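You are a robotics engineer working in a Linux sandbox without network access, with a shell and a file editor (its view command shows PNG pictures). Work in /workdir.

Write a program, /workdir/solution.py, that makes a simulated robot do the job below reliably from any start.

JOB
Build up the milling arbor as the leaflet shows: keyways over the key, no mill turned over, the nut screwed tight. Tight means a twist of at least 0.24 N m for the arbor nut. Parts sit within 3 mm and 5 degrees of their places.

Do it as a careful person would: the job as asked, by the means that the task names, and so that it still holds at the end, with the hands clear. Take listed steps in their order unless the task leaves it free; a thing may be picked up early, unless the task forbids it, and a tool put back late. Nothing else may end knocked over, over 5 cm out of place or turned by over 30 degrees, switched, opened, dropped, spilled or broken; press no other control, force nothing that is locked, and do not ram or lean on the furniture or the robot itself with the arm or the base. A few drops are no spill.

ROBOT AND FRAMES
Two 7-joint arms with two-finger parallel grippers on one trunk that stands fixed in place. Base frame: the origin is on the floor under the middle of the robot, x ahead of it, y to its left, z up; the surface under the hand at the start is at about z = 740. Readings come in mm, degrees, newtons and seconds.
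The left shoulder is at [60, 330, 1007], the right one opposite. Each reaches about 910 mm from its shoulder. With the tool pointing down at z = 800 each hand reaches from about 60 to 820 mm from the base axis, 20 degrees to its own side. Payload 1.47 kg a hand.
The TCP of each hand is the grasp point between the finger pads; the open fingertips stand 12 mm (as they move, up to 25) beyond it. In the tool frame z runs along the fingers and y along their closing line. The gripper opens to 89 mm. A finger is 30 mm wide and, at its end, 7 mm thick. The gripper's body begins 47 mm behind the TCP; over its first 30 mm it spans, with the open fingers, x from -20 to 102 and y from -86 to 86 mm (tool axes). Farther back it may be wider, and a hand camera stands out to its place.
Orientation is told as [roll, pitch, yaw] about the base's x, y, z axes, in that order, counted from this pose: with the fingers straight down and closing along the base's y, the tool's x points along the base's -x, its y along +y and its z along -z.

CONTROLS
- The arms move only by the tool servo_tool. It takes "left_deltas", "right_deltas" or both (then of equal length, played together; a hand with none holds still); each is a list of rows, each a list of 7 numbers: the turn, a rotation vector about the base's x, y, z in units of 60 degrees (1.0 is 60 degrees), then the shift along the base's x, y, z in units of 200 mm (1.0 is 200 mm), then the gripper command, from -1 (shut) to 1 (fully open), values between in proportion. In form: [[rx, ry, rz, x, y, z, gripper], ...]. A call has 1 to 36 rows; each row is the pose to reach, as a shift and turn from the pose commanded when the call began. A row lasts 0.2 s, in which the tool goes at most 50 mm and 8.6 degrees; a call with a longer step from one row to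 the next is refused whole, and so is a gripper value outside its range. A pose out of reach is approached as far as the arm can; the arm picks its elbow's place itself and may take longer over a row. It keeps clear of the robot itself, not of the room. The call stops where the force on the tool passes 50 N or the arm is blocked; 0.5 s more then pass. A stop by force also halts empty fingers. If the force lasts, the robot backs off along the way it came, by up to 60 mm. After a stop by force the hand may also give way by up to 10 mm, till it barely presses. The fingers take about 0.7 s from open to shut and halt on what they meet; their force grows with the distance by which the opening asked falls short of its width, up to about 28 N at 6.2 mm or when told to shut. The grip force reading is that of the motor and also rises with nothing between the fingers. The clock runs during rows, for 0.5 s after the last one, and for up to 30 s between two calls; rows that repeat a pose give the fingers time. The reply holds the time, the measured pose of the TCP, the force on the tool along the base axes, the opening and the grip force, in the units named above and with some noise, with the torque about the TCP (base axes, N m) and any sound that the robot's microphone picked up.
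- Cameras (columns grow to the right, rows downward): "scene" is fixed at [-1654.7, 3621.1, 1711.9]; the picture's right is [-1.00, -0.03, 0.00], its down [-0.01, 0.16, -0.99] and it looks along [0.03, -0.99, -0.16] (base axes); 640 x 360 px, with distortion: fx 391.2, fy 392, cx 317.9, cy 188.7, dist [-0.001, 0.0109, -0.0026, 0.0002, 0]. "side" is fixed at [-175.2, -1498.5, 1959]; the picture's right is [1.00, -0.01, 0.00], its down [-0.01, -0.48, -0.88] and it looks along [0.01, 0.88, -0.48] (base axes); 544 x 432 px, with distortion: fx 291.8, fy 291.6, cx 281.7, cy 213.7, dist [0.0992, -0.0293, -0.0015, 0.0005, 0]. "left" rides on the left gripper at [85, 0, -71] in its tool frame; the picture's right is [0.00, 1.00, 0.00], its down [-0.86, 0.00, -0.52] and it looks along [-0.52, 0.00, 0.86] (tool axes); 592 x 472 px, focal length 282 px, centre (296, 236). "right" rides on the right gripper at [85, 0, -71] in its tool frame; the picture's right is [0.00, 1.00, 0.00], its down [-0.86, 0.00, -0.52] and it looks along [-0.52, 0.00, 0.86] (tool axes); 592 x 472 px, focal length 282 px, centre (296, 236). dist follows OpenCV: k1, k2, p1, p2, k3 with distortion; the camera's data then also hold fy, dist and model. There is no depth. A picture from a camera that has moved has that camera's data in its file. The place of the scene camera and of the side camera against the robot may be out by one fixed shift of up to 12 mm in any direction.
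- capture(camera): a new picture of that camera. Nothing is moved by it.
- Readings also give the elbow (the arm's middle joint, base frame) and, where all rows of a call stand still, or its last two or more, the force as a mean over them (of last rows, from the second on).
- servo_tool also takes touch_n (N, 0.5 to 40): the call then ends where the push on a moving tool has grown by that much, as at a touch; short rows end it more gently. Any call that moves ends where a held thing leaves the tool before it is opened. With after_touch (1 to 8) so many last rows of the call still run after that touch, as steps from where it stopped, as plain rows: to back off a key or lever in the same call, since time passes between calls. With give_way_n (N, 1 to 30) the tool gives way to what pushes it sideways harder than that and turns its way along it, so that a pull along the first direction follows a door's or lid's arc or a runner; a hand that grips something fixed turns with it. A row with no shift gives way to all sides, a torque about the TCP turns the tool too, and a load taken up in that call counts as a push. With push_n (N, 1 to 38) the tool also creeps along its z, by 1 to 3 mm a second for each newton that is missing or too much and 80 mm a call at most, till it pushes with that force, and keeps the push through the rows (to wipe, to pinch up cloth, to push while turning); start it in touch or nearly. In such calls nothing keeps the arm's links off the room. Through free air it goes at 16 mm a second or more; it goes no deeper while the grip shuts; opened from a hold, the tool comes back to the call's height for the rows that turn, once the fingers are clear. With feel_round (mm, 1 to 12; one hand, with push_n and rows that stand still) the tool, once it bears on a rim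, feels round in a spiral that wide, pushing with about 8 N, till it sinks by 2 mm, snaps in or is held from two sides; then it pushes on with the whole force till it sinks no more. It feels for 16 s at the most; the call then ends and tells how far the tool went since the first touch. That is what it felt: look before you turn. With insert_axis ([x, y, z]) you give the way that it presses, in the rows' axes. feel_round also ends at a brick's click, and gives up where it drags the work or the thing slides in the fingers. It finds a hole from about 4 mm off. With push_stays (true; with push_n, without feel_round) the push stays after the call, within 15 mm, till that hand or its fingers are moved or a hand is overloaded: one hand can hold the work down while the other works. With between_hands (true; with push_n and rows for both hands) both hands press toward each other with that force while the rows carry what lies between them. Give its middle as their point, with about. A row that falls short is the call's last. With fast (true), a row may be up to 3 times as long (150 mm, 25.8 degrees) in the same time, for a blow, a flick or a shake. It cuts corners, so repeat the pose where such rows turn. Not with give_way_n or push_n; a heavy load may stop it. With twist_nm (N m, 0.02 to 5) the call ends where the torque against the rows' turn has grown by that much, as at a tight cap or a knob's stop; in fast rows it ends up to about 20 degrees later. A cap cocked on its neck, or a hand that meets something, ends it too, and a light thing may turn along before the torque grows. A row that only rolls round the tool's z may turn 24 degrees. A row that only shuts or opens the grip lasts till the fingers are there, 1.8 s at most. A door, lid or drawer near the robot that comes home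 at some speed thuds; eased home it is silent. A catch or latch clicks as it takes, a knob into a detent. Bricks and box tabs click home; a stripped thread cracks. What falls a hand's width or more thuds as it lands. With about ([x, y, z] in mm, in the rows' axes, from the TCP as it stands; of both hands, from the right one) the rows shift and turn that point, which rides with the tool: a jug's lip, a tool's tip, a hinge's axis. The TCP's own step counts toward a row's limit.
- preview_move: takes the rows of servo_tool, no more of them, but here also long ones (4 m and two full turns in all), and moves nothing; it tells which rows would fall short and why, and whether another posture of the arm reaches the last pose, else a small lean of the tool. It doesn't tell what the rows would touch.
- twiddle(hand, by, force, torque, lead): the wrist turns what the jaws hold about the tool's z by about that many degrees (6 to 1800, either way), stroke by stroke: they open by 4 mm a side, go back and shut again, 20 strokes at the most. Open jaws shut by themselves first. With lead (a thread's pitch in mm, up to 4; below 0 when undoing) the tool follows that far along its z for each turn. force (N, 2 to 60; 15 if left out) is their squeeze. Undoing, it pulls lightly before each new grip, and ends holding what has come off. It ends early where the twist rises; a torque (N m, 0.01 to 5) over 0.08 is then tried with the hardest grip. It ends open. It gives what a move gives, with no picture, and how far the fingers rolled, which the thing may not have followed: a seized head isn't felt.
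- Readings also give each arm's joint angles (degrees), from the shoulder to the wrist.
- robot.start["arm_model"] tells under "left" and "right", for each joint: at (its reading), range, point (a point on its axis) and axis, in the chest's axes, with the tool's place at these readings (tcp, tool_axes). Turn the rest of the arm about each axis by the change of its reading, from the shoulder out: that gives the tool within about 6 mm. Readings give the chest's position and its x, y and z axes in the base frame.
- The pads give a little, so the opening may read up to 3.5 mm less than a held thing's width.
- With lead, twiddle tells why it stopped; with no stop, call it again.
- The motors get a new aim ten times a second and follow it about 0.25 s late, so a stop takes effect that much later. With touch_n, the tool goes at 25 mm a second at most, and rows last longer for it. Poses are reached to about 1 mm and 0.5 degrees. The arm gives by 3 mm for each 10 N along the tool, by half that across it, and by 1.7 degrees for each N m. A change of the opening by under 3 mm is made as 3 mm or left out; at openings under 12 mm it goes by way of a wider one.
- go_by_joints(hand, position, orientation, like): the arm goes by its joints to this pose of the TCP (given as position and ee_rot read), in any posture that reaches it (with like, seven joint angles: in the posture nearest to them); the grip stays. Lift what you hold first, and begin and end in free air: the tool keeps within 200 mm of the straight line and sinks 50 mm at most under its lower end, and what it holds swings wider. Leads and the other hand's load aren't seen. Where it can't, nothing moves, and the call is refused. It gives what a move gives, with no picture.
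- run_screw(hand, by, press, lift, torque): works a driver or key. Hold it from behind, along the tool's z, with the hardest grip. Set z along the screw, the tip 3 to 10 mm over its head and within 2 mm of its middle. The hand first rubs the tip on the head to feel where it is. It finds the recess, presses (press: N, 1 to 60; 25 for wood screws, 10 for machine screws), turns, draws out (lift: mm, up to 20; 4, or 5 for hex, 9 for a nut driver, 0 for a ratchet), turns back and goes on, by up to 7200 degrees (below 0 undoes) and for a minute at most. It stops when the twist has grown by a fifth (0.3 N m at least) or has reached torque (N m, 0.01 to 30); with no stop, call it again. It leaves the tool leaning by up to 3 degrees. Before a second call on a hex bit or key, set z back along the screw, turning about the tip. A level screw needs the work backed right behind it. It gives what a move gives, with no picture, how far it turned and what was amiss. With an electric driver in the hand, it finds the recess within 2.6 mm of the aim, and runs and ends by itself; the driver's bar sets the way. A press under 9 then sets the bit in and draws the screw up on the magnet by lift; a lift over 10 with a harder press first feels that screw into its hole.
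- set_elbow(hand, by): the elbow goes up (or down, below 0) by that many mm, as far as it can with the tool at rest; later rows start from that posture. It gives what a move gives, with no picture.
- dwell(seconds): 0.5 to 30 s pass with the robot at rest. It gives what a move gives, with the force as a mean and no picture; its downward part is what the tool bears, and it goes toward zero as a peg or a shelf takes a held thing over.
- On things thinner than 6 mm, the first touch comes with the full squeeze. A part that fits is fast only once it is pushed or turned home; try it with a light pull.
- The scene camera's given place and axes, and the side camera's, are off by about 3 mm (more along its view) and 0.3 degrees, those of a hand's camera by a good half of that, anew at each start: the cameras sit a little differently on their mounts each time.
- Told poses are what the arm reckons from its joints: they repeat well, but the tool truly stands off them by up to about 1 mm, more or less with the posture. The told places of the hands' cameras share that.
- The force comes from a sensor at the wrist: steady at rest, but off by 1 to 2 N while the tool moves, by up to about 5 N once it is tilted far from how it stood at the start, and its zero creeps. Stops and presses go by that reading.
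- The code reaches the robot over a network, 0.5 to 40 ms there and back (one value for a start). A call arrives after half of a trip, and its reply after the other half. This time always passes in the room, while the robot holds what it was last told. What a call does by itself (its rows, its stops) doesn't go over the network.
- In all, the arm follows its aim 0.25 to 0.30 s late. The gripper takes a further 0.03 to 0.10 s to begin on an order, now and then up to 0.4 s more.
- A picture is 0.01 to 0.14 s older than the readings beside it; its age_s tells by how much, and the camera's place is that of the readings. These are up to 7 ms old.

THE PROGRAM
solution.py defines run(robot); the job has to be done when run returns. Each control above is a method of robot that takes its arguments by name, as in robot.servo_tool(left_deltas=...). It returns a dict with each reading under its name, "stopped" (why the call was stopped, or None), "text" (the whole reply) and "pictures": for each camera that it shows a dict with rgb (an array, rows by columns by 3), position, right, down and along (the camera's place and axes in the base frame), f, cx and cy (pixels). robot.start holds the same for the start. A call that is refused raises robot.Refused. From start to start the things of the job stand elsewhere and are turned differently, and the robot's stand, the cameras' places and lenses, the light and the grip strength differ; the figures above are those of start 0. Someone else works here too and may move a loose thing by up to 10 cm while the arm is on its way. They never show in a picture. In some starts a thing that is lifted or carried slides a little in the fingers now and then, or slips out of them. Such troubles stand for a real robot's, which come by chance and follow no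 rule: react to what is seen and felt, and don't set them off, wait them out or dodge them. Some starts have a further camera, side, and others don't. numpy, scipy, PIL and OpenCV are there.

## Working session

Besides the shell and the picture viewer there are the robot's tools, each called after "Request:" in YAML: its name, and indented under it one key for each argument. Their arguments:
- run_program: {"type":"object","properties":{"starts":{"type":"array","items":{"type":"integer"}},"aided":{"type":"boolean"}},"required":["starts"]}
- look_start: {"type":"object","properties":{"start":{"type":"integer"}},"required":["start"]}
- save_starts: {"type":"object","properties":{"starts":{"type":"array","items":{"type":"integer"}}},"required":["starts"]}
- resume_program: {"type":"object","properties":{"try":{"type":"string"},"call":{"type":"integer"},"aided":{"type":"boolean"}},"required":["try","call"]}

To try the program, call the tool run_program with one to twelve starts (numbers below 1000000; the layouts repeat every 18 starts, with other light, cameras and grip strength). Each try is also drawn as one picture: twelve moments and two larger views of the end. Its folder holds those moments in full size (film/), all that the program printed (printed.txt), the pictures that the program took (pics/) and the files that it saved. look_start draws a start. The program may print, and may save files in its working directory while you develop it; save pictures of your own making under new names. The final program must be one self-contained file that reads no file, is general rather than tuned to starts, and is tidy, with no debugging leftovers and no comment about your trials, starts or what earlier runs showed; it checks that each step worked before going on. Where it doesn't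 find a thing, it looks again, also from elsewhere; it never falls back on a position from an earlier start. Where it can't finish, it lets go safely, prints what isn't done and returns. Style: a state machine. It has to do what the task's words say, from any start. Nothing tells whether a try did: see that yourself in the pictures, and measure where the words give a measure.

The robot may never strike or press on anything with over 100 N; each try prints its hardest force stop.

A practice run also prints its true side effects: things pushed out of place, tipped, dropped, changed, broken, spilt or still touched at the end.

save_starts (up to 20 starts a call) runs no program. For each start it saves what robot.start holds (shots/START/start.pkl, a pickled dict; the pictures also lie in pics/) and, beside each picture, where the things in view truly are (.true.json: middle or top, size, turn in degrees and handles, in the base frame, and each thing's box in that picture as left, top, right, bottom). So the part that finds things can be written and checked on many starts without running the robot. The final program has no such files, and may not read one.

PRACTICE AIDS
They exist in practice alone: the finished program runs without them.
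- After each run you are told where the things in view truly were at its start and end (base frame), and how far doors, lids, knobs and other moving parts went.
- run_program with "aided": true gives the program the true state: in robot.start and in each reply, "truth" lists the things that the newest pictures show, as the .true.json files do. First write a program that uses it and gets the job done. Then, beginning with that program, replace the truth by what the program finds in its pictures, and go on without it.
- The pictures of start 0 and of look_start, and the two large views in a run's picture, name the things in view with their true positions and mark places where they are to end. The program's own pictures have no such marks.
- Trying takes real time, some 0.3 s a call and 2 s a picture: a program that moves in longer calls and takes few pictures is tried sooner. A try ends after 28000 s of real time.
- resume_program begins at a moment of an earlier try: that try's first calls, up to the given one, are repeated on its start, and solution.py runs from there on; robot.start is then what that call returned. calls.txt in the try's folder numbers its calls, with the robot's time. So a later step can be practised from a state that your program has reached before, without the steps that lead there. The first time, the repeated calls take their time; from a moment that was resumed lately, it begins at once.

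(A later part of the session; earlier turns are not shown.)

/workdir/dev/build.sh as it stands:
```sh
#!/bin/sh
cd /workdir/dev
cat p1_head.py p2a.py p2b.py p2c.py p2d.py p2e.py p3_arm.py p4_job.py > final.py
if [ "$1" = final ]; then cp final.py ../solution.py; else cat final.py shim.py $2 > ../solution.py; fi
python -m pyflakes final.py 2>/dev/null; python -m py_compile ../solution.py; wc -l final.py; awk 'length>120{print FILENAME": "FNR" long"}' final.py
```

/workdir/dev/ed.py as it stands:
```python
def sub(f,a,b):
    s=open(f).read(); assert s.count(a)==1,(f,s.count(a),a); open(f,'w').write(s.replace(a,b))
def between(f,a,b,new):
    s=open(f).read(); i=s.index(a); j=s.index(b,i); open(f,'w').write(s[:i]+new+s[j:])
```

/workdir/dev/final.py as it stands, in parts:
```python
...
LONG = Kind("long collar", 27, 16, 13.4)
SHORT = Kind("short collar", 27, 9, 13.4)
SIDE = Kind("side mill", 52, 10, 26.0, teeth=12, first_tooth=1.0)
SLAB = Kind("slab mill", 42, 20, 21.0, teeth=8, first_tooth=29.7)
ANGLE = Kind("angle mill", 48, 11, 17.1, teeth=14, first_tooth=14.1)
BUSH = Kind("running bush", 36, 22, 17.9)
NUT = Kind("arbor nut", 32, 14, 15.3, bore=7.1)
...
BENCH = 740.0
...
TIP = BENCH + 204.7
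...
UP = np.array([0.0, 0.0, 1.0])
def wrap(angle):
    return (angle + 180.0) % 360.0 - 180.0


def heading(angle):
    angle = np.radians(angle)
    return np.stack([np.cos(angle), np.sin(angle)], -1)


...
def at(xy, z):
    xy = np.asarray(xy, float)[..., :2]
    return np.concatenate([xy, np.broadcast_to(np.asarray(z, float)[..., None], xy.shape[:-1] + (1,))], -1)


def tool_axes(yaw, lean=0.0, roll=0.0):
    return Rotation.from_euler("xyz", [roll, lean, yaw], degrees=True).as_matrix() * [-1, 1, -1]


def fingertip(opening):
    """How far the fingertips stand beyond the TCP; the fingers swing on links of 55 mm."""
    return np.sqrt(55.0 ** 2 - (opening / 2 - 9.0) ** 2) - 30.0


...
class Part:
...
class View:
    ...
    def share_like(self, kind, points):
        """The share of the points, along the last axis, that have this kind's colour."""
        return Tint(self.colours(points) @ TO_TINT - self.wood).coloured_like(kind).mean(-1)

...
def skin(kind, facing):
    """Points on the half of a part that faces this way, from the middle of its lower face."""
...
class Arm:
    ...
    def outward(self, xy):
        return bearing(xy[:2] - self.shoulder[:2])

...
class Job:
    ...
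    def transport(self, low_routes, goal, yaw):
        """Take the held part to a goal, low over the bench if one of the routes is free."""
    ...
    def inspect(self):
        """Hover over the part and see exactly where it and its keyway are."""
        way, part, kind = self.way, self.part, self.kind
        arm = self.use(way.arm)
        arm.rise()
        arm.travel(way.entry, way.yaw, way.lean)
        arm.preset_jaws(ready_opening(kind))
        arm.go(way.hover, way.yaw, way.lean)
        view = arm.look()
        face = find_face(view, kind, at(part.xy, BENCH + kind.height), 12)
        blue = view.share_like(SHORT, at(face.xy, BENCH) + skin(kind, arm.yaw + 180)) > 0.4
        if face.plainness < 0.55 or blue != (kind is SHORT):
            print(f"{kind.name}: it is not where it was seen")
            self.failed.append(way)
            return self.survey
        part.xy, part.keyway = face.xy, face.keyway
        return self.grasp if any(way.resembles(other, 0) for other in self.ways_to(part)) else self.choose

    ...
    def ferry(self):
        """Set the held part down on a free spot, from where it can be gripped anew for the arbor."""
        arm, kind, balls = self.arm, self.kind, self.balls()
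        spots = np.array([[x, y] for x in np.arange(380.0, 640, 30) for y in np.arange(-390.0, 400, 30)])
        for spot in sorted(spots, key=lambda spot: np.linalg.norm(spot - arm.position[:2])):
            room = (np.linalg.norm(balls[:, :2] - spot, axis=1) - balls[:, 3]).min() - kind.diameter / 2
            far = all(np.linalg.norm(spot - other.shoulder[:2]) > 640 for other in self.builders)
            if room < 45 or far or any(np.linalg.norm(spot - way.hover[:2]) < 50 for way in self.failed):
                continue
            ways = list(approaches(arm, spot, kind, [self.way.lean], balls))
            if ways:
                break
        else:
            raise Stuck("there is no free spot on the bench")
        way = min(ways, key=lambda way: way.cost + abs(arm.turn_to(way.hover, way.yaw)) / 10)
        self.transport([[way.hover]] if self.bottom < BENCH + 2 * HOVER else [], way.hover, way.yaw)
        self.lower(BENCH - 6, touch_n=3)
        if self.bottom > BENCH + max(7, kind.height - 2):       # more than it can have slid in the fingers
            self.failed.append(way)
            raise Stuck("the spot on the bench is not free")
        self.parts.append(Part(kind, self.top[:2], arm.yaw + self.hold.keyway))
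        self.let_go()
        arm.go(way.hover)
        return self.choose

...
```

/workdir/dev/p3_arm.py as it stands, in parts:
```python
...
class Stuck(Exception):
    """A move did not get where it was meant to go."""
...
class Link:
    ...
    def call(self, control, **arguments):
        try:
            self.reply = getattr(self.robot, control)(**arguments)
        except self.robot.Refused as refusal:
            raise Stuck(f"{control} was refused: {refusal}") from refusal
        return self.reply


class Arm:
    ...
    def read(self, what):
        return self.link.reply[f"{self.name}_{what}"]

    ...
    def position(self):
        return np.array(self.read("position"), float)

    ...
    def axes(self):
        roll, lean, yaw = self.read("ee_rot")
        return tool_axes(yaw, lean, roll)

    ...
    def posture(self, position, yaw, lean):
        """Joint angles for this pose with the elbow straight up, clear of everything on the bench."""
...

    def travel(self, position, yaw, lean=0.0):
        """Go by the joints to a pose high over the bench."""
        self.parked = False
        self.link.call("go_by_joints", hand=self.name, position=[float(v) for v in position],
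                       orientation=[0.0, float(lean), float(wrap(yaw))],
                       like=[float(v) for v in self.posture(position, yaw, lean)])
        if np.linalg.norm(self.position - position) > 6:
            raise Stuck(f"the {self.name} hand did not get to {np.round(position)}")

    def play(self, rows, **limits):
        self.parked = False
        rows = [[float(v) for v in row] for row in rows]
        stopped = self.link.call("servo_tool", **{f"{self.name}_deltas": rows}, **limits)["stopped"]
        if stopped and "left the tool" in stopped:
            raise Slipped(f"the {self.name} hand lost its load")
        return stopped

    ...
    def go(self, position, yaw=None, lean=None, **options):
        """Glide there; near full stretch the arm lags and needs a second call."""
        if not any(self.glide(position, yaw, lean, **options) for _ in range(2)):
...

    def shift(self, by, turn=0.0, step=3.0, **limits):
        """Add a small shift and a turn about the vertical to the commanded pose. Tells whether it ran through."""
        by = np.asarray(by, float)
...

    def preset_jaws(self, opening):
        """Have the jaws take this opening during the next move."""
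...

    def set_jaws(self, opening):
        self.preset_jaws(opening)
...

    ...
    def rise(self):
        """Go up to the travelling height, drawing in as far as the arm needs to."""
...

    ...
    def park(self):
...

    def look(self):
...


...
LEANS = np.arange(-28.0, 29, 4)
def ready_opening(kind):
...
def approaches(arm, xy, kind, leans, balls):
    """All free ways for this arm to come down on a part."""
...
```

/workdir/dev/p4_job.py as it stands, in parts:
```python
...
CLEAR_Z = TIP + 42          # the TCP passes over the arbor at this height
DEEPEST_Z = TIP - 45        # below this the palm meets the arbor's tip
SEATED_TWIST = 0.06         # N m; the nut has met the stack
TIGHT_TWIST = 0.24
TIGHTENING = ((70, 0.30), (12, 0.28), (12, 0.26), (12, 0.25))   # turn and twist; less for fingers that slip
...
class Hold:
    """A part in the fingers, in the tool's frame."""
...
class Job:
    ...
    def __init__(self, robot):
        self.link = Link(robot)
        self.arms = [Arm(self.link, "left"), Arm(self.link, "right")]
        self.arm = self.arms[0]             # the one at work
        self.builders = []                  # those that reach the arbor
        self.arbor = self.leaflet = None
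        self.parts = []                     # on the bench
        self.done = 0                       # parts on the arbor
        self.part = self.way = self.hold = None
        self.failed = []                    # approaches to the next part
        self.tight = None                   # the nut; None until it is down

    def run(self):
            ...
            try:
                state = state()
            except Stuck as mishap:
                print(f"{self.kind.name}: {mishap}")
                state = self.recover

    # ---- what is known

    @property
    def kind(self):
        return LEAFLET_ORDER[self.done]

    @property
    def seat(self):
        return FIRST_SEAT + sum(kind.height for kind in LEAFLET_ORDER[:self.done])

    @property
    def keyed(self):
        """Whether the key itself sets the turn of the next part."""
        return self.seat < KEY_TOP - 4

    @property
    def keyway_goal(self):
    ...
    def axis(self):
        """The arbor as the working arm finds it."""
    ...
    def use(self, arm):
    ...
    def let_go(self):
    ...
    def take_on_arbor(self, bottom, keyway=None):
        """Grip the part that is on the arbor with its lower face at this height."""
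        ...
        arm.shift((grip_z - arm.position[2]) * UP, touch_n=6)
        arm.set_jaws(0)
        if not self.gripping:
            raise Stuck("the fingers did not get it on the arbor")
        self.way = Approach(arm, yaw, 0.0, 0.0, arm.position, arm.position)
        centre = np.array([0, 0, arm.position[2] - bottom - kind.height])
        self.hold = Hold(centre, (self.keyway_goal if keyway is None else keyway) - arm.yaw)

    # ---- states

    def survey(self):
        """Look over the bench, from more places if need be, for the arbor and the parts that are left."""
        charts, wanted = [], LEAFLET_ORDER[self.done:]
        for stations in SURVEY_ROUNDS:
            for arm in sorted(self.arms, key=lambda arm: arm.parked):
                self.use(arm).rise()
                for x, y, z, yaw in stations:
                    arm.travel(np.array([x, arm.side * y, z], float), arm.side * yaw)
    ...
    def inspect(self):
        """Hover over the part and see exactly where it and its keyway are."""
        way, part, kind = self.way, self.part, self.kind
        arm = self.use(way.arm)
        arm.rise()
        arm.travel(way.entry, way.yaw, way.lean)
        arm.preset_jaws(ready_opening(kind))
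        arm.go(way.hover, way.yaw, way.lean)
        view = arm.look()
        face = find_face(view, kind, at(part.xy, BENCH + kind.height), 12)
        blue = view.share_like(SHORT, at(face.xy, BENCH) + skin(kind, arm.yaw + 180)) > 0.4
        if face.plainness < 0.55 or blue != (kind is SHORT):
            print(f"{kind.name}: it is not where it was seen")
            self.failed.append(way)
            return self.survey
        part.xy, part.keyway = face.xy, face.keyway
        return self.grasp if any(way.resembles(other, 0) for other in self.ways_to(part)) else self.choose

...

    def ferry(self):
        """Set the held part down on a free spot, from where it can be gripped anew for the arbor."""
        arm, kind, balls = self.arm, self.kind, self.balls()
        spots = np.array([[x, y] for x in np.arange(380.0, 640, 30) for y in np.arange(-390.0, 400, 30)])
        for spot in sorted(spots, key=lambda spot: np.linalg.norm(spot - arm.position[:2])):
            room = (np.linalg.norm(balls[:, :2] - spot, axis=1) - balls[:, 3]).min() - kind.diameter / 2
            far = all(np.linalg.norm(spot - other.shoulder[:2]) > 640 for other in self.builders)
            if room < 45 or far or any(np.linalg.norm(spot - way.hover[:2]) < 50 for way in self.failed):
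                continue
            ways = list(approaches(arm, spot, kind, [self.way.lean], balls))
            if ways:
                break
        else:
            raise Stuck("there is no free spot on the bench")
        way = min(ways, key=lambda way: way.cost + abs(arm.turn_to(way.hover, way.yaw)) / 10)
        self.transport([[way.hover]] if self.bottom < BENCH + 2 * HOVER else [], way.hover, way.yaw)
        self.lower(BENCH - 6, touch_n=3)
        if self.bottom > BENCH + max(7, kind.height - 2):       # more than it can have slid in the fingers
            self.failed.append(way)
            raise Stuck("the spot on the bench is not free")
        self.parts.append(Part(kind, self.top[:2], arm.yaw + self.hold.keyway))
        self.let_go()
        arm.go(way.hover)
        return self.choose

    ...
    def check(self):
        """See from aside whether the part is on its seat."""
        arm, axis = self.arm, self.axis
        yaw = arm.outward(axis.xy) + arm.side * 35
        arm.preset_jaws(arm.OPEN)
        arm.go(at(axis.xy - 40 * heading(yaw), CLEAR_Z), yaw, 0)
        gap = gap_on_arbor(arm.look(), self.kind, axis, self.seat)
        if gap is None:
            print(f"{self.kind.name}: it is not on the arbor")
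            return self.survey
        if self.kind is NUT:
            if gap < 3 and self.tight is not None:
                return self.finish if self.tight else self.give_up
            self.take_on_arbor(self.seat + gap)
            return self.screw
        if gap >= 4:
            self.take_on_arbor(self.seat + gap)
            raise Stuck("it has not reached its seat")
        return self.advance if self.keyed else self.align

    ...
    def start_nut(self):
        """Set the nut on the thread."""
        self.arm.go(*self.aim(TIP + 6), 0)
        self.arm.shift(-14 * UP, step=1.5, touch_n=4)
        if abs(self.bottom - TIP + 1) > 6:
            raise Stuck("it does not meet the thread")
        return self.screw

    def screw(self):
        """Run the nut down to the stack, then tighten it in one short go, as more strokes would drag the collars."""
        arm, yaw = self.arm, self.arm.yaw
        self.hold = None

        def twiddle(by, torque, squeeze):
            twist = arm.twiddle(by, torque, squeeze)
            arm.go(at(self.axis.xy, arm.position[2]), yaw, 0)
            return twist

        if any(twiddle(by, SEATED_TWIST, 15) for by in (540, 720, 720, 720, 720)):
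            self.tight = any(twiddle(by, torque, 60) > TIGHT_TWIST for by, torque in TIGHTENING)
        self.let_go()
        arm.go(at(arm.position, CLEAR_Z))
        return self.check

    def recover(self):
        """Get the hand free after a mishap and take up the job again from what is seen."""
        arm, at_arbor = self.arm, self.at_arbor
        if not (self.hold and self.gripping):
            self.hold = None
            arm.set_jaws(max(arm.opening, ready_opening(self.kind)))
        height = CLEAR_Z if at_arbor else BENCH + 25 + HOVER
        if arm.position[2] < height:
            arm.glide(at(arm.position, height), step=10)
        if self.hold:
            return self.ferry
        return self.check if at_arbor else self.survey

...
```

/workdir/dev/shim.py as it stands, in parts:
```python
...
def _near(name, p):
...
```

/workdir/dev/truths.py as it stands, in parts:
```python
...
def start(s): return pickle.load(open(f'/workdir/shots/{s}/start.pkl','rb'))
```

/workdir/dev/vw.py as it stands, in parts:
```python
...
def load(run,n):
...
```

View /workdir/view/ly.png

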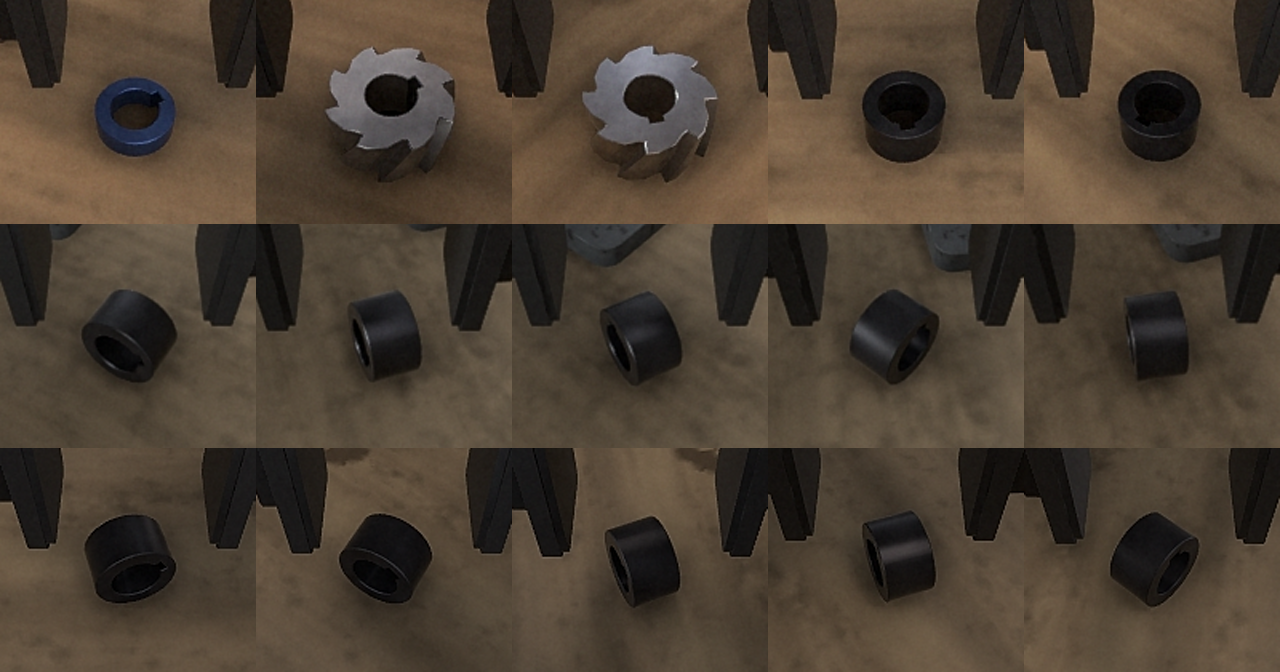

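```bash
cd /workdir/dev; ls ../shots | head -3; cat > ik.py <<'E'
import pickle,numpy as np,glob
from scipy.spatial.transform import Rotation as R
from scipy.optimize import least_squares
import final as F
np.set_printoptions(precision=1,suppress=True,linewidth=200)
S=pickle.load(open(sorted(glob.glob('../shots/*/start.pkl'))[0],'rb'))
def fk(h,q):
    m=S['arm_model'][h]; P=np.array(m['point'],float); A=np.array(m['axis'],float); t=np.array(m['tcp'],float); T=np.array(m['tool_axes'],float)
    for j in range(7):
        r=R.from_rotvec(A[j]*np.radians(q[j]-m['at'][j])).as_matrix(); o=P[j].copy()
        P[j+1:]=(P[j+1:]-o)@r.T+o; A[j+1:]=A[j+1:]@r.T; t=r@(t-o)+o; T=T@r.T
    c=np.array(S['chest position']); return t+c,T.T,P+c
if __name__=='__main__':
    for h in ('left','right'):
        m=S['arm_model'][h]; print(h,m['range'],m['at']); print(fk(h,m['at'])[1],F.tool_axes(0))
    for h,s in (('left',1),('right',-1)):
      for x,z in((400,1080),):
        for spin in (0,90,180,270):
            zt=np.array([0,-s,0.]); xt=np.array([0,0,1.]); xt=R.from_rotvec(zt*np.radians(spin*s)).apply(xt); A=np.stack([xt,np.cross(zt,xt),zt],1)
            rg=np.array(S['arm_model'][h]['range'],float); out=set()
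            for k in range(30):
                def res(q):
                    t,T,P=fk(h,q); return np.r_[t-[x,0,z],200*R.from_matrix(T@A.T).as_rotvec(),0.02*q[2]]
                r=least_squares(res,np.random.uniform(rg[:,0],rg[:,1]),bounds=(rg[:,0],rg[:,1]))
                if np.abs(r.fun[:6]).max()<1: out.add((tuple(int(v) for v in np.round(r.x/2)*2),int(fk(h,r.x)[2][3][2]/10)*10))
            print(h,x,z,'cam',xt,sorted(out,key=lambda o:abs(o[0][2]))[:3])
E
python ik.py
```

```text
0
1
10
left [[-175.0, 175.0], [-116.0, 118.0], [-175.0, 175.0], [-3.0, 181.0], [-175.0, 175.0], [-95.0, 178.0], [-175.0, 175.0]] [42.34, -11.86, -4.87, 94.72, -1.08, 97.07, -142.53]
[[-1. -0.  0.]
 [-0.  1.  0.]
 [-0.  0. -1.]] [[-1.  0. -0.]
 [-0.  1. -0.]
 [-0.  0. -1.]]
right [[-175.0, 175.0], [-116.0, 118.0], [-175.0, 175.0], [-3.0, 181.0], [-175.0, 175.0], [-95.0, 178.0], [-175.0, 175.0]] [69.1, -35.58, -26.52, 110.75, -15.34, 101.43, -136.21]
[[-1. -0. -0.]
 [-0.  1.  0.]
 [ 0.  0. -1.]] [[-1.  0. -0.]
 [-0.  1. -0.]
 [-0.  0. -1.]]
left 400 1080 cam [0. 0. 1.] [((12, 18, 0, 130, -80, -84, 30), 1260), ((16, -12, 0, 144, 102, 78, -134), 1300), ((-80, -96, 78, 152, -174, 140, -74), 980)]
left 400 1080 cam [-1.  0.  0.] [((12, 18, 0, 130, -80, -84, -60), 1260), ((142, -116, -50, 130, 102, -46, 82), 900), ((-78, -86, 76, 152, 170, 140, -174), 1030)]
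left 400 1080 cam [-0.  0. -1.] [((12, 18, 0, 130, -80, -84, -150), 1260), ((16, -12, 0, 144, 102, 78, 46), 1300), ((-80, -96, 78, 152, -174, 140, 106), 980)]
left 400 1080 cam [ 1.  0. -0.] [((16, -12, 0, 144, 102, 78, -44), 1300), ((-80, -96, 78, 152, -174, 140, 16), 980), ((-84, -116, 80, 150, -146, 134, 38), 880)]
right 400 1080 cam [0. 0. 1.] [((12, 18, 0, 130, -80, -84, 30), 1260), ((16, -12, 0, 144, 102, 78, -134), 1300), ((142, -116, -50, 130, 102, -46, 172), 900)]
right 400 1080 cam [-1.  0.  0.] [((12, 18, 0, 130, -80, -84, -60), 1260), ((16, -12, 0, 144, 102, 78, 136), 1300), ((142, -116, -50, 130, 102, -46, 82), 900)]
right 400 1080 cam [-0.  0. -1.] [((12, 18, 0, 130, -80, -84, -150), 1260), ((16, -12, 0, 144, 102, 78, 46), 1300), ((-64, 100, 94, 148, -56, 14, 144), 950)]
right 400 1080 cam [ 1.  0. -0.] [((12, 18, 0, 130, -80, -84, 120), 1260), ((16, -12, 0, 144, 102, 78, -44), 1300), ((-80, -96, 78, 152, -174, 140, 16), 980)]
```

```bash
cd /workdir/dev; python - <<'E'
from ed import *
f='p3_arm.py'
between(f,'''    def travel(self, position, yaw, lean=0.0):''','''    def play(''','''    def by_joints(self, position, orientation, posture):
        self.parked = False
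        self.link.call("go_by_joints", hand=self.name, position=[float(v) for v in position],
                       orientation=[float(wrap(v)) for v in orientation], like=[float(v) for v in posture])
        if np.linalg.norm(self.position - position) > 6:
            raise Stuck(f"the {self.name} hand did not get to {np.round(position)}")

    def travel(self, position, yaw, lean=0.0):
        """Go by the joints to a pose high over the bench."""
        self.by_joints(position, [0, lean, yaw], self.posture(position, yaw, lean))

    def point_across(self, position, spin):
        """Go by the joints to a pose that points level at the other arm, spun about the fingers' direction."""
        self.by_joints(position, [-90 * self.side, 180 + spin, 0], [16, -12, 0, 144, 102, 78, spin - 44])

''')
sub(f,'''    @property
    def force(self):
        return np.array(self.read("force"), float)
''','''    @property
    def force(self):
        return np.array(self.read("force"), float)

    def grips(self, kind):
        return -2.5 < self.opening - kind.diameter < 1.5
''')
f='p4_job.py'
sub(f,'''    @property
    def gripping(self):
        return -2.5 < self.arm.opening - self.kind.diameter < 1.5
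''','''    @property
    def gripping(self):
        return self.arm.grips(self.kind)
''')
sub(f,'''    def ferry(self):''','''    def turn_over(self):
        """Pass a mill that lay upside down to the other hand, which takes it from the far side."""
        giver, kind = self.arm, self.kind
        taker = next(arm for arm in self.arms if arm is not giver)
        depth = fingertip(kind.diameter) - (2.0 if kind is ANGLE else -1.0)
        giver.park()
        try:
            giver.point_across(MEETING, -45)
            goal = self.top + depth * giver.axes[:, 2]
            taker.set_jaws(ready_opening(kind))
            taker.point_across(goal + 50 * giver.axes[:, 2], 45)
            taker.shift(goal - taker.position, touch_n=5)
            taker.set_jaws(0)
            if taker.grips(kind):
                self.arm, self.hold = taker, Hold(np.array([0, 0, depth - kind.height]), 0.0)
        finally:
            empty = taker if self.arm is giver else giver
            empty.set_jaws(ready_opening(kind))
            empty.shift(-70 * empty.axes[:, 2], step=20)
            self.use(self.arm).park()
        return self.ferry

    def ferry(self):''')
sub(f,'''SEATED_TWIST =''','''MEETING = np.array([400.0, 0.0, TIP + 135])    # where one hand passes a part to the other
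SEATED_TWIST =''')
# nut in two states
between(f,'''    def screw(self):''','''    def recover(self):''','''    def run_down(self):
        """Turn the nut lightly until it meets the stack."""
        self.hold = None
        if any(self.screw(by, SEATED_TWIST, 15) for by in (540, 720, 720, 720, 720)):
            return self.tighten
        raise Stuck("it does not run down the thread")

    def tighten(self):
        """Tighten the nut in short strokes, as long ones would drag the collars round."""
        self.tight = any(self.screw(by, twist, 60) > TIGHT_TWIST for by, twist in TIGHTENING)
        if not self.tight:
            return self.run_down
        self.let_go()
        self.arm.go(at(self.arm.position, CLEAR_Z))
        return self.check

''')
sub(f,'''    # ---- states
''','''    def screw(self, by, twist, squeeze):
        """Turn the nut and bring the hand back on the axis. Tells the twist that stopped it, or 0."""
        yaw = self.arm.yaw
        reached = self.arm.twiddle(by, twist, squeeze)
        self.arm.go(at(self.axis.xy, self.arm.position[2]), yaw, 0)
        return reached

    # ---- states
''')
sub(f,'''            if gap < 3 and self.tight is not None:
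                return self.finish if self.tight else self.give_up
            self.take_on_arbor(self.seat + gap)
            return self.screw
''','''            if gap < 3 and self.tight:
                return self.finish
            self.take_on_arbor(self.seat + gap)
            return self.run_down
''')
sub(f,'''does not meet the thread")
        return self.screw''','''does not meet the thread")
        return self.run_down''')
sub(f,"        self.tight = None                   # the nut; None until it is down\n","        self.tight = False\n")
sub(f,'''        blue = view.share_like(SHORT, at(face.xy, BENCH) + skin(kind, arm.yaw + 180)) > 0.4
        if face.plainness < 0.55 or blue != (kind is SHORT):
''','''        blue = view.share_like(SHORT, at(face.xy, BENCH) + skin(kind, arm.yaw + 180)) > 0.7
        if face.plainness < 0.55 or kind is (LONG if blue else SHORT):
''')
E
cat > tum0.py <<'E'

# ---- experiment: lay parts on edge or turn them over, and take pictures
_rng = np.random.default_rng()
LEAFLET_ORDER = (SIDE, SLAB, ANGLE, LONG, SHORT, BUSH, NUT, SIDE)
def on_edge(self, lean2):
    arm, kind, balls = self.arm, self.kind, self.balls()
    mid = self.hold.centre + arm.axes[2] * -kind.height / 2
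    spots = np.array([[x, y] for x in np.arange(380.0, 720, 30) for y in np.arange(-480.0, 490, 30)])
    for spot in sorted(spots, key=lambda spot: np.linalg.norm(spot - arm.position[:2])):
        if (np.linalg.norm(balls[:, :2] - spot, axis=1) - balls[:, 3]).min() - kind.diameter / 2 < 35: continue
        ways = list(approaches(arm, spot, kind, [lean2], balls))
        if ways: break
    else: raise Stuck('no spot')
    way = min(ways, key=lambda way: way.cost)
    arm.rise(); arm.go(way.entry, way.yaw, way.lean); arm.go(way.hover + 10 * UP, way.yaw, way.lean)
    arm.shift(-60 * UP, touch_n=3)
    xy = (arm.position + arm.axes @ mid)[:2]
    self.parts.append(Part(kind, xy)); self.let_go(); arm.shift(-arm.axes[:, 2] * 25, step=10); arm.go(way.hover + 20 * UP)
    return xy
def shots(self):
    part = self.parts[-1]; self.part = part
    for n in range(4):
        ways = [w for a in self.arms for w in approaches(a, part.xy, part.kind, [0] if n < 3 else LEANS, self.balls(but=part))]
        ways = [w for w in ways if w.arm is self.arm] or ways
        if not ways: continue
        way = ways[_rng.integers(len(ways))]
        arm = self.use(way.arm); arm.rise(); arm.travel(way.entry, way.yaw, way.lean); arm.preset_jaws(ready_opening(part.kind))
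        arm.go(way.hover + (0 if part.kind.teeth and self.done < 3 else 25) * UP, way.yaw, way.lean); _STATE['state'] = 'shot'; arm.look()
        t = _near(part.kind.name, at(part.xy, 750))
        if t: part.xy = np.array(t[0][:2])
    print(part.kind.name, t)
    return self.finish if self.done == len(LEAFLET_ORDER) - 1 else self.advance
_ways_to = Job.ways_to
def ways_to(self, part):
    if self.done < 3: return _ways_to(self, part)
    return [way for arm in self.arms for way in approaches(arm, part.xy, part.kind, [28], self.balls(but=part))] or \
           [way for arm in self.arms for way in approaches(arm, part.xy, part.kind, [-28], self.balls(but=part))]
Job.ways_to = ways_to
_grasp = Job.grasp
def grasp(self):
    nxt = _grasp(self)
    if self.done >= 3:
        on_edge(self, -np.sign(self.way.lean) * 55); return shots(self)
    if nxt == self.ferry: return nxt
    self.turn_over(); self.ferry(); return shots(self)
Job.grasp = grasp
E
./build.sh dev tum0.py
```

```text
1337 final.py
```

Request:
run_program:
  starts: [59,53]
  aided: true

```text
start 59: the program ran to its end; ended at 888 s after 497 calls; force stops 0; side effects: none; picture: runs/021_start59/film.png
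truly, at the start (base frame, mm): long collar middle [495.0, 417.0, 748.0], turned 16.0 degrees; side mill middle [519.0, 14.0, 745.0], turned 9.0 degrees; short collar middle [520.0, 135.0, 744.0], turned 82.0 degrees; slab mill middle [494.0, -213.0, 750.0], turned 81.0 degrees; short collar middle [757.0, 94.0, 744.0], turned -113.0 degrees; side mill middle [734.0, -82.0, 745.0], turned -151.0 degrees; long collar middle [703.0, 237.0, 748.0], turned -35.0 degrees; angle mill middle [489.0, -102.0, 745.0], turned -136.0 degrees; short collar middle [731.0, 163.0, 744.0], turned -49.0 degrees; running bush middle [656.0, -203.0, 751.0], turned 102.0 degrees; long collar middle [509.0, 206.0, 748.0], turned -30.0 degrees; arbor nut middle [707.0, 307.0, 747.0], turned -2.0 degrees
truly, at the end (base frame, mm): 
side mill None
slab mill None
angle mill: it is not where it was seen
angle mill: the spot on the bench is not free
angle mill: the fingers met something above the bench
angle mill ([381.0, 390.0, 745.0], 'kw', 23.0, 'tilt', 0)
long collar None
short collar None
running bush: the left hand did not get to [ 633. -210. 1030.]
running bush: the left hand did not get to [ 606. -185. 1030.]
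running bush: the left hand did not get to [ 606. -185. 1030.]
running bush: the left hand did not get to [ 606. -185. 1030.]
running bush: the left hand did not get to [ 606. -185. 1030.]
running bush: the left hand did not get to [ 606. -185. 1030.]
running bush: the left hand did not get to [ 606. -185. 1030.]
running bush: the left hand did not get to [ 606. -185. 1030.]
running bush: the left hand did not get to [ 606. -185. 1030.]
running bush: the left hand did not get to [ 606. -185. 1030.]
Not done: running bush, arbor nut, side mill

start 53: the program ran to its end; ended at 580 s after 344 calls; force stops 0; side effects: none; picture: runs/021_start53/film.png
truly, at the start (base frame, mm): long collar middle [537.0, 103.0, 748.0], turned 119.0 degrees; side mill middle [644.0, 37.0, 745.0], turned -159.0 degrees; short collar middle [790.0, -47.0, 744.0], turned 155.0 degrees; slab mill middle [520.0, -126.0, 750.0], turned 125.0 degrees; short collar middle [704.0, -38.0, 744.0], turned -31.0 degrees; side mill middle [761.0, -262.0, 745.0], turned -134.0 degrees; long collar middle [596.0, 301.0, 748.0], turned -117.0 degrees; angle mill middle [499.0, -357.0, 745.0], turned 92.0 degrees; short collar middle [516.0, -14.0, 744.0], turned 18.0 degrees; running bush middle [593.0, -227.0, 751.0], turned -3.0 degrees; long collar middle [666.0, 111.0, 748.0], turned -150.0 degrees; arbor nut middle [485.0, 121.0, 747.0], turned 89.0 degrees
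truly, at the end (base frame, mm): long collar middle [537.0, 103.0, 748.0], turned 119.0 degrees; side mill middle [381.0, 207.0, 745.0], turned 59.0 degrees; short collar middle [790.0, -47.0, 744.0], turned 155.0 degrees; slab mill middle [319.0, 116.0, 750.0], turned 40.0 degrees; short collar middle [704.0, -38.0, 744.0], turned -31.0 degrees; side mill middle [761.0, -262.0, 745.0], turned -134.0 degrees; long collar middle [596.0, 301.0, 748.0], turned -117.0 degrees; angle mill middle [411.0, 59.0, 745.0], turned 99.0 degrees; short collar middle [516.0, -14.0, 744.0], turned 18.0 degrees; running bush middle [593.0, -227.0, 751.0], turned -3.0 degrees; long collar middle [576.0, 76.0, 748.0], turned -26.0 degrees; arbor nut middle [485.0, 121.0, 747.0], turned 89.0 degrees
side mill ([381.0, 207.0, 745.0], 'kw', -31.0, 'tilt', 180)
slab mill ([319.0, 116.0, 750.0], 'kw', -50.0, 'tilt', 180)
angle mill ([411.0, 59.0, 745.0], 'kw', 9.0, 'tilt', 180)
long collar: the left hand did not get to [ 635.  141. 1030.]
long collar ([576.0, 76.0, 748.0], 'kw', -116.0, 'tilt', 180)
Not done: short collar, running bush, arbor nut, side mill
```

```bash
cd /workdir/runs; grep -A22 -m2 "STATE turn_over" 021_start53/log.txt | cut -c1-250 | head -30; echo; grep -A24  "STATE turn_over" 021_start59/log.txt | cut -c1-250 | tail -75 | grep -v "^--" | head -52; grep -B3 -m2 "MISHAP.*did not get to" 021_start53/log.txt | cut -c1-400
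```

```text
STATE turn_over 0 side mill ('bottom 777.9', array([-0.11, -0.  , 13.3 ]), '222.1')
40 63.5 servo r  [605.1, 14.3, 1030.1] [0.3, 0.1, -110.0] F [-0.1, 0.3, -1.3] w 51.9 q [31, 38, 1, 51, -1, 89, -37] 
41 66.5 go_by r  [380.3, -460.2, 1097.5] [-0.1, 0.2, -100.1] F [-0.1, 0.3, -1.1] w 51.9 q [-20, -25, -1, 119, 0, 85, -101] 
42 70.0 go_by r  [400.3, -0.7, 1079.8] [-89.6, 44.8, -179.7] F [-0.7, 0.0, -2.9] w 51.9 q [14, -12, 1, 144, 100, 78, -87] 
43 72.3 servo l  [379.5, 459.7, 1097.1] [0.2, 0.2, 100.0] F [0.3, 0.3, -0.3] w 66.1 q [-20, -25, -1, 120, 0, 85, -101] 
44 75.1 go_by l  [400.6, 85.9, 1078.6] [90.2, -45.0, 179.8] F [-0.8, 2.0, -0.9] w 66.1 q [3, -14, -4, 146, 89, 89, 2] 
45 79.5 servo l {'touch_n': 5} [399.9, 36.3, 1080.4] [89.9, -44.9, -179.9] F [-0.8, 1.9, -0.6] w 66.1 q [8, -13, 1, 145, 96, 83, 2] 
46 81.1 servo l  [399.9, 36.3, 1080.3] [89.9, -44.9, -179.9] F [-1.0, 1.9, -0.5] w 51.9 q [8, -13, 1, 145, 96, 83, 2] 
47 82.5 servo r  [400.2, -0.7, 1079.6] [-90.3, 44.9, 179.8] F [-0.6, 0.1, -1.7] w 66.1 q [14, -11, 1, 144, 101, 78, -88] 
48 84.3 servo r  [400.3, -70.6, 1079.7] [-90.3, 44.9, 179.8] F [-0.3, 0.1, -1.6] w 66.1 q [8, -14, -5, 146, 91, 87, -87] 
49 87.7 go_by r  [380.2, -459.5, 1096.5] [0.1, 0.2, -99.8] F [-0.3, 0.5, -0.1] w 66.1 q [-20, -25, -1, 120, 0, 85, -101] 
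50 91.7 go_by l  [379.4, 459.9, 1096.8] [-0.1, -0.1, 100.0] F [0.1, 0.3, -1.7] w 51.9 q [-20, -25, -1, 120, 0, 85, -101] 
STATE ferry 0 side mill ('bottom 1073.5', array([ 0.  ,  0.  , 13.31]), '0.0')
51 94.3 servo l  [379.9, 209.9, 1029.5] [0.1, 0.2, 100.1] F [0.2, 0.2, -1.2] w 51.9 q [-8, -29, 23, 131, 11, 76, -70] 
52 96.7 servo l  [380.3, 210.4, 797.9] [0.1, 0.2, 100.1] F [0.1, 0.3, -1.3] w 51.9 q [-11, -5, 32, 154, 6, 30, -64] 
53 100.1 servo l {'touch_n': 3} [380.3, 210.4, 763.7] [0.1, 0.2, 100.1] F [0.1, 0.2, -1.4] w 51.9 q [-12, 2, 32, 155, -3, 22, -57] ['stopped in row 14 (left hand): TOUCH']
54 101.5 servo l  [380.2, 210.3, 763.7] [0.1, 0.2, 100.1] F [0.1, 0.2, -0.2] w 66.1 q [-12, 2, 32, 155, -3, 22, -57] 
55 102.7 servo l  [380.1, 209.8, 797.5] [-0.1, -0.3, 100.1] F [0.1, 0.2, -0.4] w 66.1 q [-11, -5, 33, 154, 5, 30, -63] 
56 105.1 servo l  [380.1, 210.4, 1029.6] [-0.1, -0.3, 100.1] F [0.2, 0.0, -0.1] w 66.1 q [-8, -29, 23, 131, 11, 76, -70] 
57 108.2 go_by l  [380.6, 210.6, 1029.5] [0.0, 0.2, -149.9] F [0.1, 0.2, -0.1] w 66.1 q [19, -26, 1, 132, 0, 74, 50] 
58 110.6 servo l  [379.7, 210.2, 797.9] [0.0, 0.2, -150.0] F [0.2, 0.0, -0.1] w 66.1 q [17, -4, 2, 155, 0, 29, 50] 
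59 capture left 14
60 113.1 servo l  [379.8, 209.9, 1029.8] [-0.1, 0.0, -149.9] F [0.2, 0.3, 0.0] w 66.1 q [19, -26, 1, 132, 0, 74, 50] 
--
STATE turn_over 1 slab mill ('bottom 778.0', array([-0.61,  0.  ,  4.8 ]), '-115.3')
87 160.3 servo r  [519.2, -125.9, 1030.2] [0.2, 0.1, 150.0] F [0.1, 0.5, -1.6] w 42.0 q [22, 4, 1, 100, 0, 74, 54] 
88 164.1 go_by r  [380.1, -459.5, 1096.6] [0.0, 0.1, -100.1] F [-0.1, 0.4, -1.7] w 42.0 q [-20, -25, 0, 120, 0, 85, -101] 
89 167.1 go_by r  [399.9, 1.1, 1078.9] [-89.9, 44.8, -179.7] F [-0.8, -0.2, -3.1] w 42.0 q [13, -11, 3, 144, 101, 78, -88] 
90 168.5 servo l  [379.6, 460.0, 1096.8] [0.2, -0.1, 99.7] F [0.3, 0.4, -0.2] w 56.0 q [-20, -25, -1, 120, 0, 85, -101] 
91 171.3 go_by l  [398.6, 80.5, 1078.5] [89.9, -45.1, -179.9] F [-0.7, 2.0, -0.7] w 56.0 q [3, -14, -2, 147, 90, 88, 2] 

103 194.3 go_by l  [380.1, 460.0, 1097.3] [0.0, 0.2, 100.0] F [0.3, 0.3, -1.1] w 42.0 q [-21, -25, 0, 119, 0, 85, -101] 
104 197.0 go_by l  [399.7, -0.7, 1079.6] [89.9, 45.1, 179.9] F [-0.4, -0.1, -1.1] w 42.0 q [14, -12, 1, 144, 101, 78, -88] 
105 198.4 servo r  [380.2, -459.9, 1097.0] [0.0, 0.2, -100.1] F [0.1, -0.2, -0.1] w 56.1 q [-19, -25, -1, 119, 0, 85, -101] 
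106 201.1 go_by r  [399.1, -78.8, 1079.3] [-89.9, -45.0, 179.9] F [0.7, 0.1, -0.6] w 56.1 q [3, -14, -2, 146, 90, 88, 2] 
107 205.4 servo r {'touch_n': 5} [399.5, -29.4, 1079.1] [-89.8, -44.9, 179.9] F [0.8, -0.1, -0.5] w 56.1 q [7, -13, 3, 145, 97, 82, 2] 
108 207.0 servo r  [400.0, -29.5, 1079.8] [-90.0, -44.9, 179.8] F [2.9, -1.1, 0.7] w 42.0 q [7, -13, 3, 145, 97, 82, 2] 
109 208.3 servo l  [399.9, 0.1, 1079.5] [89.7, 45.1, 179.6] F [0.0, 0.2, 0.5] w 56.1 q [14, -11, 1, 144, 100, 78, -88] 
110 210.0 servo l  [400.1, 70.1, 1080.3] [89.7, 45.1, 179.7] F [-0.1, -0.4, 0.3] w 56.1 q [8, -14, -5, 146, 90, 86, -87] 
111 212.7 go_by l  [379.6, 460.0, 1096.9] [-0.1, 0.0, 100.0] F [0.2, -0.2, 0.4] w 56.1 q [-20, -25, -1, 120, 0, 85, -101] 
112 216.6 go_by r  [379.6, -460.4, 1096.6] [0.0, 0.0, -100.2] F [0.4, 0.0, -1.7] w 42.0 q [-20, -25, -1, 120, 0, 85, -101] 
STATE ferry 1 slab mill ('bottom 1071.9', array([0.  , 0.  , 4.67]), '0.0')
113 218.6 servo r  [470.3, -359.4, 1030.0] [-0.1, -0.2, -109.8] F [0.4, -0.2, -1.5] w 42.0 q [-15, -13, 10, 120, 2, 73, -76] 
114 220.9 servo r  [469.9, -359.8, 799.4] [0.0, 0.4, -109.8] F [0.0, -0.3, -1.7] w 42.0 q [-14, 6, 10, 140, -1, 32, -73] 
115 224.2 servo r {'touch_n': 3} [470.3, -360.2, 765.1] [0.0, 0.3, -109.8] F [0.8, -0.1, -0.1] w 42.0 q [-14, 12, 9, 141, -3, 26, -72] ['stopped in row 14 (right hand): TOUCH']
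116 225.5 servo r  [470.3, -360.2, 765.1] [0.0, 0.4, -109.8] F [0.2, -0.2, -0.1] w 56.1 q [-14, 12, 9, 141, -3, 26, -72] 
117 226.7 servo r  [469.9, -360.2, 799.9] [0.0, 0.4, -109.8] F [0.0, -0.2, -0.2] w 56.1 q [-14, 6, 10, 141, -1, 32, -73] 
118 229.0 servo r  [469.7, -360.3, 1029.8] [0.0, 0.4, -109.8] F [0.1, 0.0, -0.3] w 56.1 q [-13, -13, 8, 120, 2, 72, -76] 
119 232.9 go_by r  [470.0, -359.8, 1029.7] [0.0, 0.1, 90.1] F [0.5, -0.4, -0.1] w 56.1 q [-6, -13, 2, 120, 0, 72, 85] 
120 235.2 servo r  [470.5, -360.0, 799.6] [-0.1, 0.1, 89.8] F [0.2, -0.1, -0.1] w 56.1 q [-6, 6, 2, 140, 0, 32, 86] 
121 capture right 26
122 237.6 servo r  [470.3, -361.1, 1029.4] [-0.1, 0.1, 89.8] F [0.4, -0.2, -0.1] w 56.1 q [-6, -13, 2, 120, 0, 72, 85] 
123 239.5 go_by r  [470.4, -359.7, 1029.2] [-0.1, 0.1, 29.8] F [0.1, -0.4, -0.2] w 56.1 q [-8, -13, 4, 120, 0, 72, 145] 
124 241.8 servo r  [470.0, -360.6, 799.9] [-0.1, 0.1, 29.9] F [0.3, -0.1, 0.1] w 56.1 q [-8, 6, 4, 140, -1, 32, 146] 
STATE turn_over 2 angle mill ('bottom 777.1', array([-0.73, -0.  , 11.2 ]), '272.8')
163 310.4 servo l  [465.9, -48.9, 1029.6] [-0.1, 0.0, -139.9] F [0.3, 0.2, -0.4] w 47.5 q [42, 15, 1, 87, 0, 77, 83] 
164 314.7 go_by l  [379.3, 460.4, 1096.6] [-0.1, 0.0, 99.9] F [0.4, 0.1, -0.3] w 47.5 q [-20, -25, -1, 120, 0, 85, -101] 
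165 317.4 go_by l  [399.7, 0.5, 1079.5] [89.9, 44.9, 179.8] F [0.0, 0.2, -0.4] w 47.5 q [13, -11, 2, 144, 101, 78, -88] 
166 319.5 servo r  [380.5, -460.5, 1097.0] [-0.1, -0.1, -99.8] F [0.0, -0.1, -0.2] w 62.0 q [-20, -25, -1, 119, 0, 85, -101] 
167 322.3 go_by r  [398.7, -81.9, 1078.7] [-90.0, -45.0, 179.9] F [0.5, -0.2, -0.6] w 62.0 q [3, -14, -2, 147, 89, 89, 2] 
168 326.6 servo r {'touch_n': 5} [399.6, -31.7, 1079.3] [-89.9, -45.0, 179.9] F [0.4, 0.1, -0.7] w 62.0 q [7, -13, 2, 145, 97, 82, 2] 
169 327.9 servo r  [399.9, -31.8, 1079.6] [-90.1, -45.0, 179.9] F [1.3, -0.3, 0.9] w 47.5 q [7, -13, 2, 145, 97, 82, 2] 
170 329.2 servo l  [400.6, 0.2, 1079.6] [89.8, 44.9, 179.7] F [0.0, -0.1, 0.2] w 62.0 q [13, -11, 2, 143, 101, 78, -88] 
171 331.0 servo l  [400.3, 70.5, 1080.0] [89.8, 44.9, 179.7] F [0.2, -0.4, 0.5] w 62.0 q [7, -14, -5, 146, 91, 86, -87] 
172 334.2 go_by l  [380.0, 459.6, 1097.3] [0.2, 0.0, 99.9] F [0.2, -0.1, 0.2] w 62.0 q [-20, -25, 0, 119, 0, 85, -101] 
173 338.2 go_by r  [379.5, -460.0, 1096.6] [0.0, 0.1, -99.9] F [0.0, -0.1, -1.4] w 47.5 q [-20, -25, -1, 120, 0, 85, -101] 
STATE ferry 2 angle mill ('bottom 1075.7', array([0.  , 0.  , 9.92]), '0.0')
174 339.7 servo r  [380.3, -390.3, 1029.8] [0.0, 0.0, -100.0] F [0.0, -0.2, -1.1] w 47.5 q [-16, -30, 4, 134, 2, 75, -93] 
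175 342.1 servo r  [379.8, -389.3, 798.6] [0.0, 0.0, -100.0] F [0.0, -0.1, -1.2] w 47.5 q [-16, -7, 6, 158, 1, 29, -91] 
176 344.7 servo r {'touch_n': 3} [380.3, -389.7, 773.3] [0.0, 0.0, -100.0] F [-0.3, -0.4, -0.1] w 47.5 q [-16, -2, 6, 158, 0, 23, -90] ['stopped in row 11 (right hand): TOUCH']
MISHAP ferry angle mill the spot on the bench is not free [ 380.3 -389.7  773.3] bottom 752.4
STATE recover 2 angle mill ('bottom 752.4', array([0.  , 0.  , 9.92]), '0.0')
177 346.2 servo r  [380.2, -389.6, 802.8] [0.0, 0.0, -100.0] F [0.1, -0.2, -0.8] w 47.5 q [-16, -8, 6, 157, 1, 30, -91] 
STATE ferry 2 angle mill ('bottom 781.9', array([0.  , 0.  , 9.92]), '0.0')
178 347.5 servo r  [380.3, -330.2, 798.4] [0.0, 0.0, -100.0] F [0.0, -0.2, -1.1] w 47.5 q [-11, -8, 11, 159, 3, 29, -82] 
179 350.9 servo r {'touch_n': 3} [380.1, -330.1, 763.2] [0.0, 0.0, -100.0] F [0.2, -0.4, 0.4] w 47.5 q [-11, -1, 11, 159, 0, 21, -80] ['stopped in row 14 (right hand): TOUCH']
180 352.2 servo r  [380.0, -330.1, 763.2] [0.0, 0.0, -100.0] F [0.2, 0.0, -0.2] w 61.6 q [-11, -1, 11, 159, 0, 21, -80] 
181 353.6 servo r  [380.0, -329.8, 798.5] [0.0, 0.0, -100.0] F [0.2, -0.1, -0.2] w 61.6 q [-10, -9, 11, 159, 3, 29, -82] 
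STATE choose 2 angle mill 
STATE turn_over 2 angle mill ('bottom 777.2', array([ 0.08, -0.  , 12.3 ]), '-12.6')
215 406.1 servo r  [381.1, -329.2, 1029.4] [0.0, 0.1, 90.1] F [0.1, 0.1, -0.7] w 47.5 q [-3, -31, 2, 135, 1, 75, 88] 
216 410.5 go_by r  [379.9, -460.6, 1097.1] [0.1, 0.0, -100.1] F [0.1, 0.2, -0.8] w 47.5 q [-20, -25, -1, 120, 0, 85, -101] 
217 413.2 go_by r  [399.5, 0.5, 1079.3] [-90.0, 44.7, -180.0] F [0.4, 0.4, -1.4] w 47.5 q [15, -11, 0, 144, 101, 78, -88] 
```

```bash
cd /workdir/dev; python - <<'E'
from ed import *
f='tum0.py'
sub(f,"LEAFLET_ORDER = (SIDE, SLAB, ANGLE, LONG, SHORT, BUSH, NUT, SIDE)","LEAFLET_ORDER = (SIDE, SLAB, ANGLE, LONG, SHORT, BUSH, NUT, SIDE, LONG)\n_FLIP = [None]")
sub(f,"        ways = list(approaches(arm, spot, kind, [lean2], balls))\n","        ways = [w for w in approaches(arm, spot, kind, [lean2], balls) if tool_axes(w.yaw, w.lean)[:2, 2] @ heading(arm.outward(spot)) > 0.75 and np.linalg.norm(spot - arm.shoulder[:2]) > 520]\n")
sub(f,"arm.rise(); arm.go(way.entry, way.yaw, way.lean); arm.go(way.hover + 10 * UP, way.yaw, way.lean)","arm.rise(); arm.travel(way.entry, way.yaw, way.lean); arm.go(way.hover + 10 * UP, way.yaw, way.lean)")
sub(f,"self.let_go(); arm.shift(-arm.axes[:, 2] * 25, step=10); arm.go(way.hover + 20 * UP)","self.let_go(); arm.shift(-arm.axes[:, 2] * 30, step=5); arm.go(way.hover + 30 * UP)")
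sub(f,"(0 if part.kind.teeth and self.done < 3 else 25)","(0 if n % 2 else 20)")
sub(f,"    if self.done < 3: return _ways_to","    if _FLIP[0] is None: _FLIP[0] = _rng.random() < 0.6\n    if self.done in ((0, 1, 2) if _FLIP[0] else (0, 2)): return _ways_to")
sub(f,"    if self.done >= 3:\n","    if self.done not in ((0, 1, 2) if _FLIP[0] else (0, 2)):\n")
sub(f,"-np.sign(self.way.lean) * 55","-np.sign(self.way.lean) * 60")
sub(f,"    return [way for arm in self.arms for way in approaches(arm, part.xy, part.kind, [28], self.balls(but=part))] or \\\n           [way for arm in self.arms for way in approaches(arm, part.xy, part.kind, [-28], self.balls(but=part))]",
"    return [way for arm in self.arms for way in approaches(arm, part.xy, part.kind, [-28], self.balls(but=part))] or \\\n           [way for arm in self.arms for way in approaches(arm, part.xy, part.kind, [28], self.balls(but=part))]")
sub(f,"    print(part.kind.name, t)","    print(part.kind.name, t and t[-1])")
f='p4_job.py'
sub(f,'''        self.transport([[way.hover]] if''','''        self.failed.append(way)
        self.transport([[way.hover]] if''')
sub(f,'''            self.failed.append(way)
            raise Stuck("the spot on the bench is not free")
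''','''            raise Stuck("the spot on the bench is not free")
        self.failed.pop()
''')
E
python -c "
import final as F; print(F.tool_axes(0,30))"; ./build.sh dev tum0.py
```

```text
[[-0.8660254  0.        -0.5      ]
 [-0.         1.        -0.       ]
 [ 0.5        0.        -0.8660254]]
1338 final.py
```

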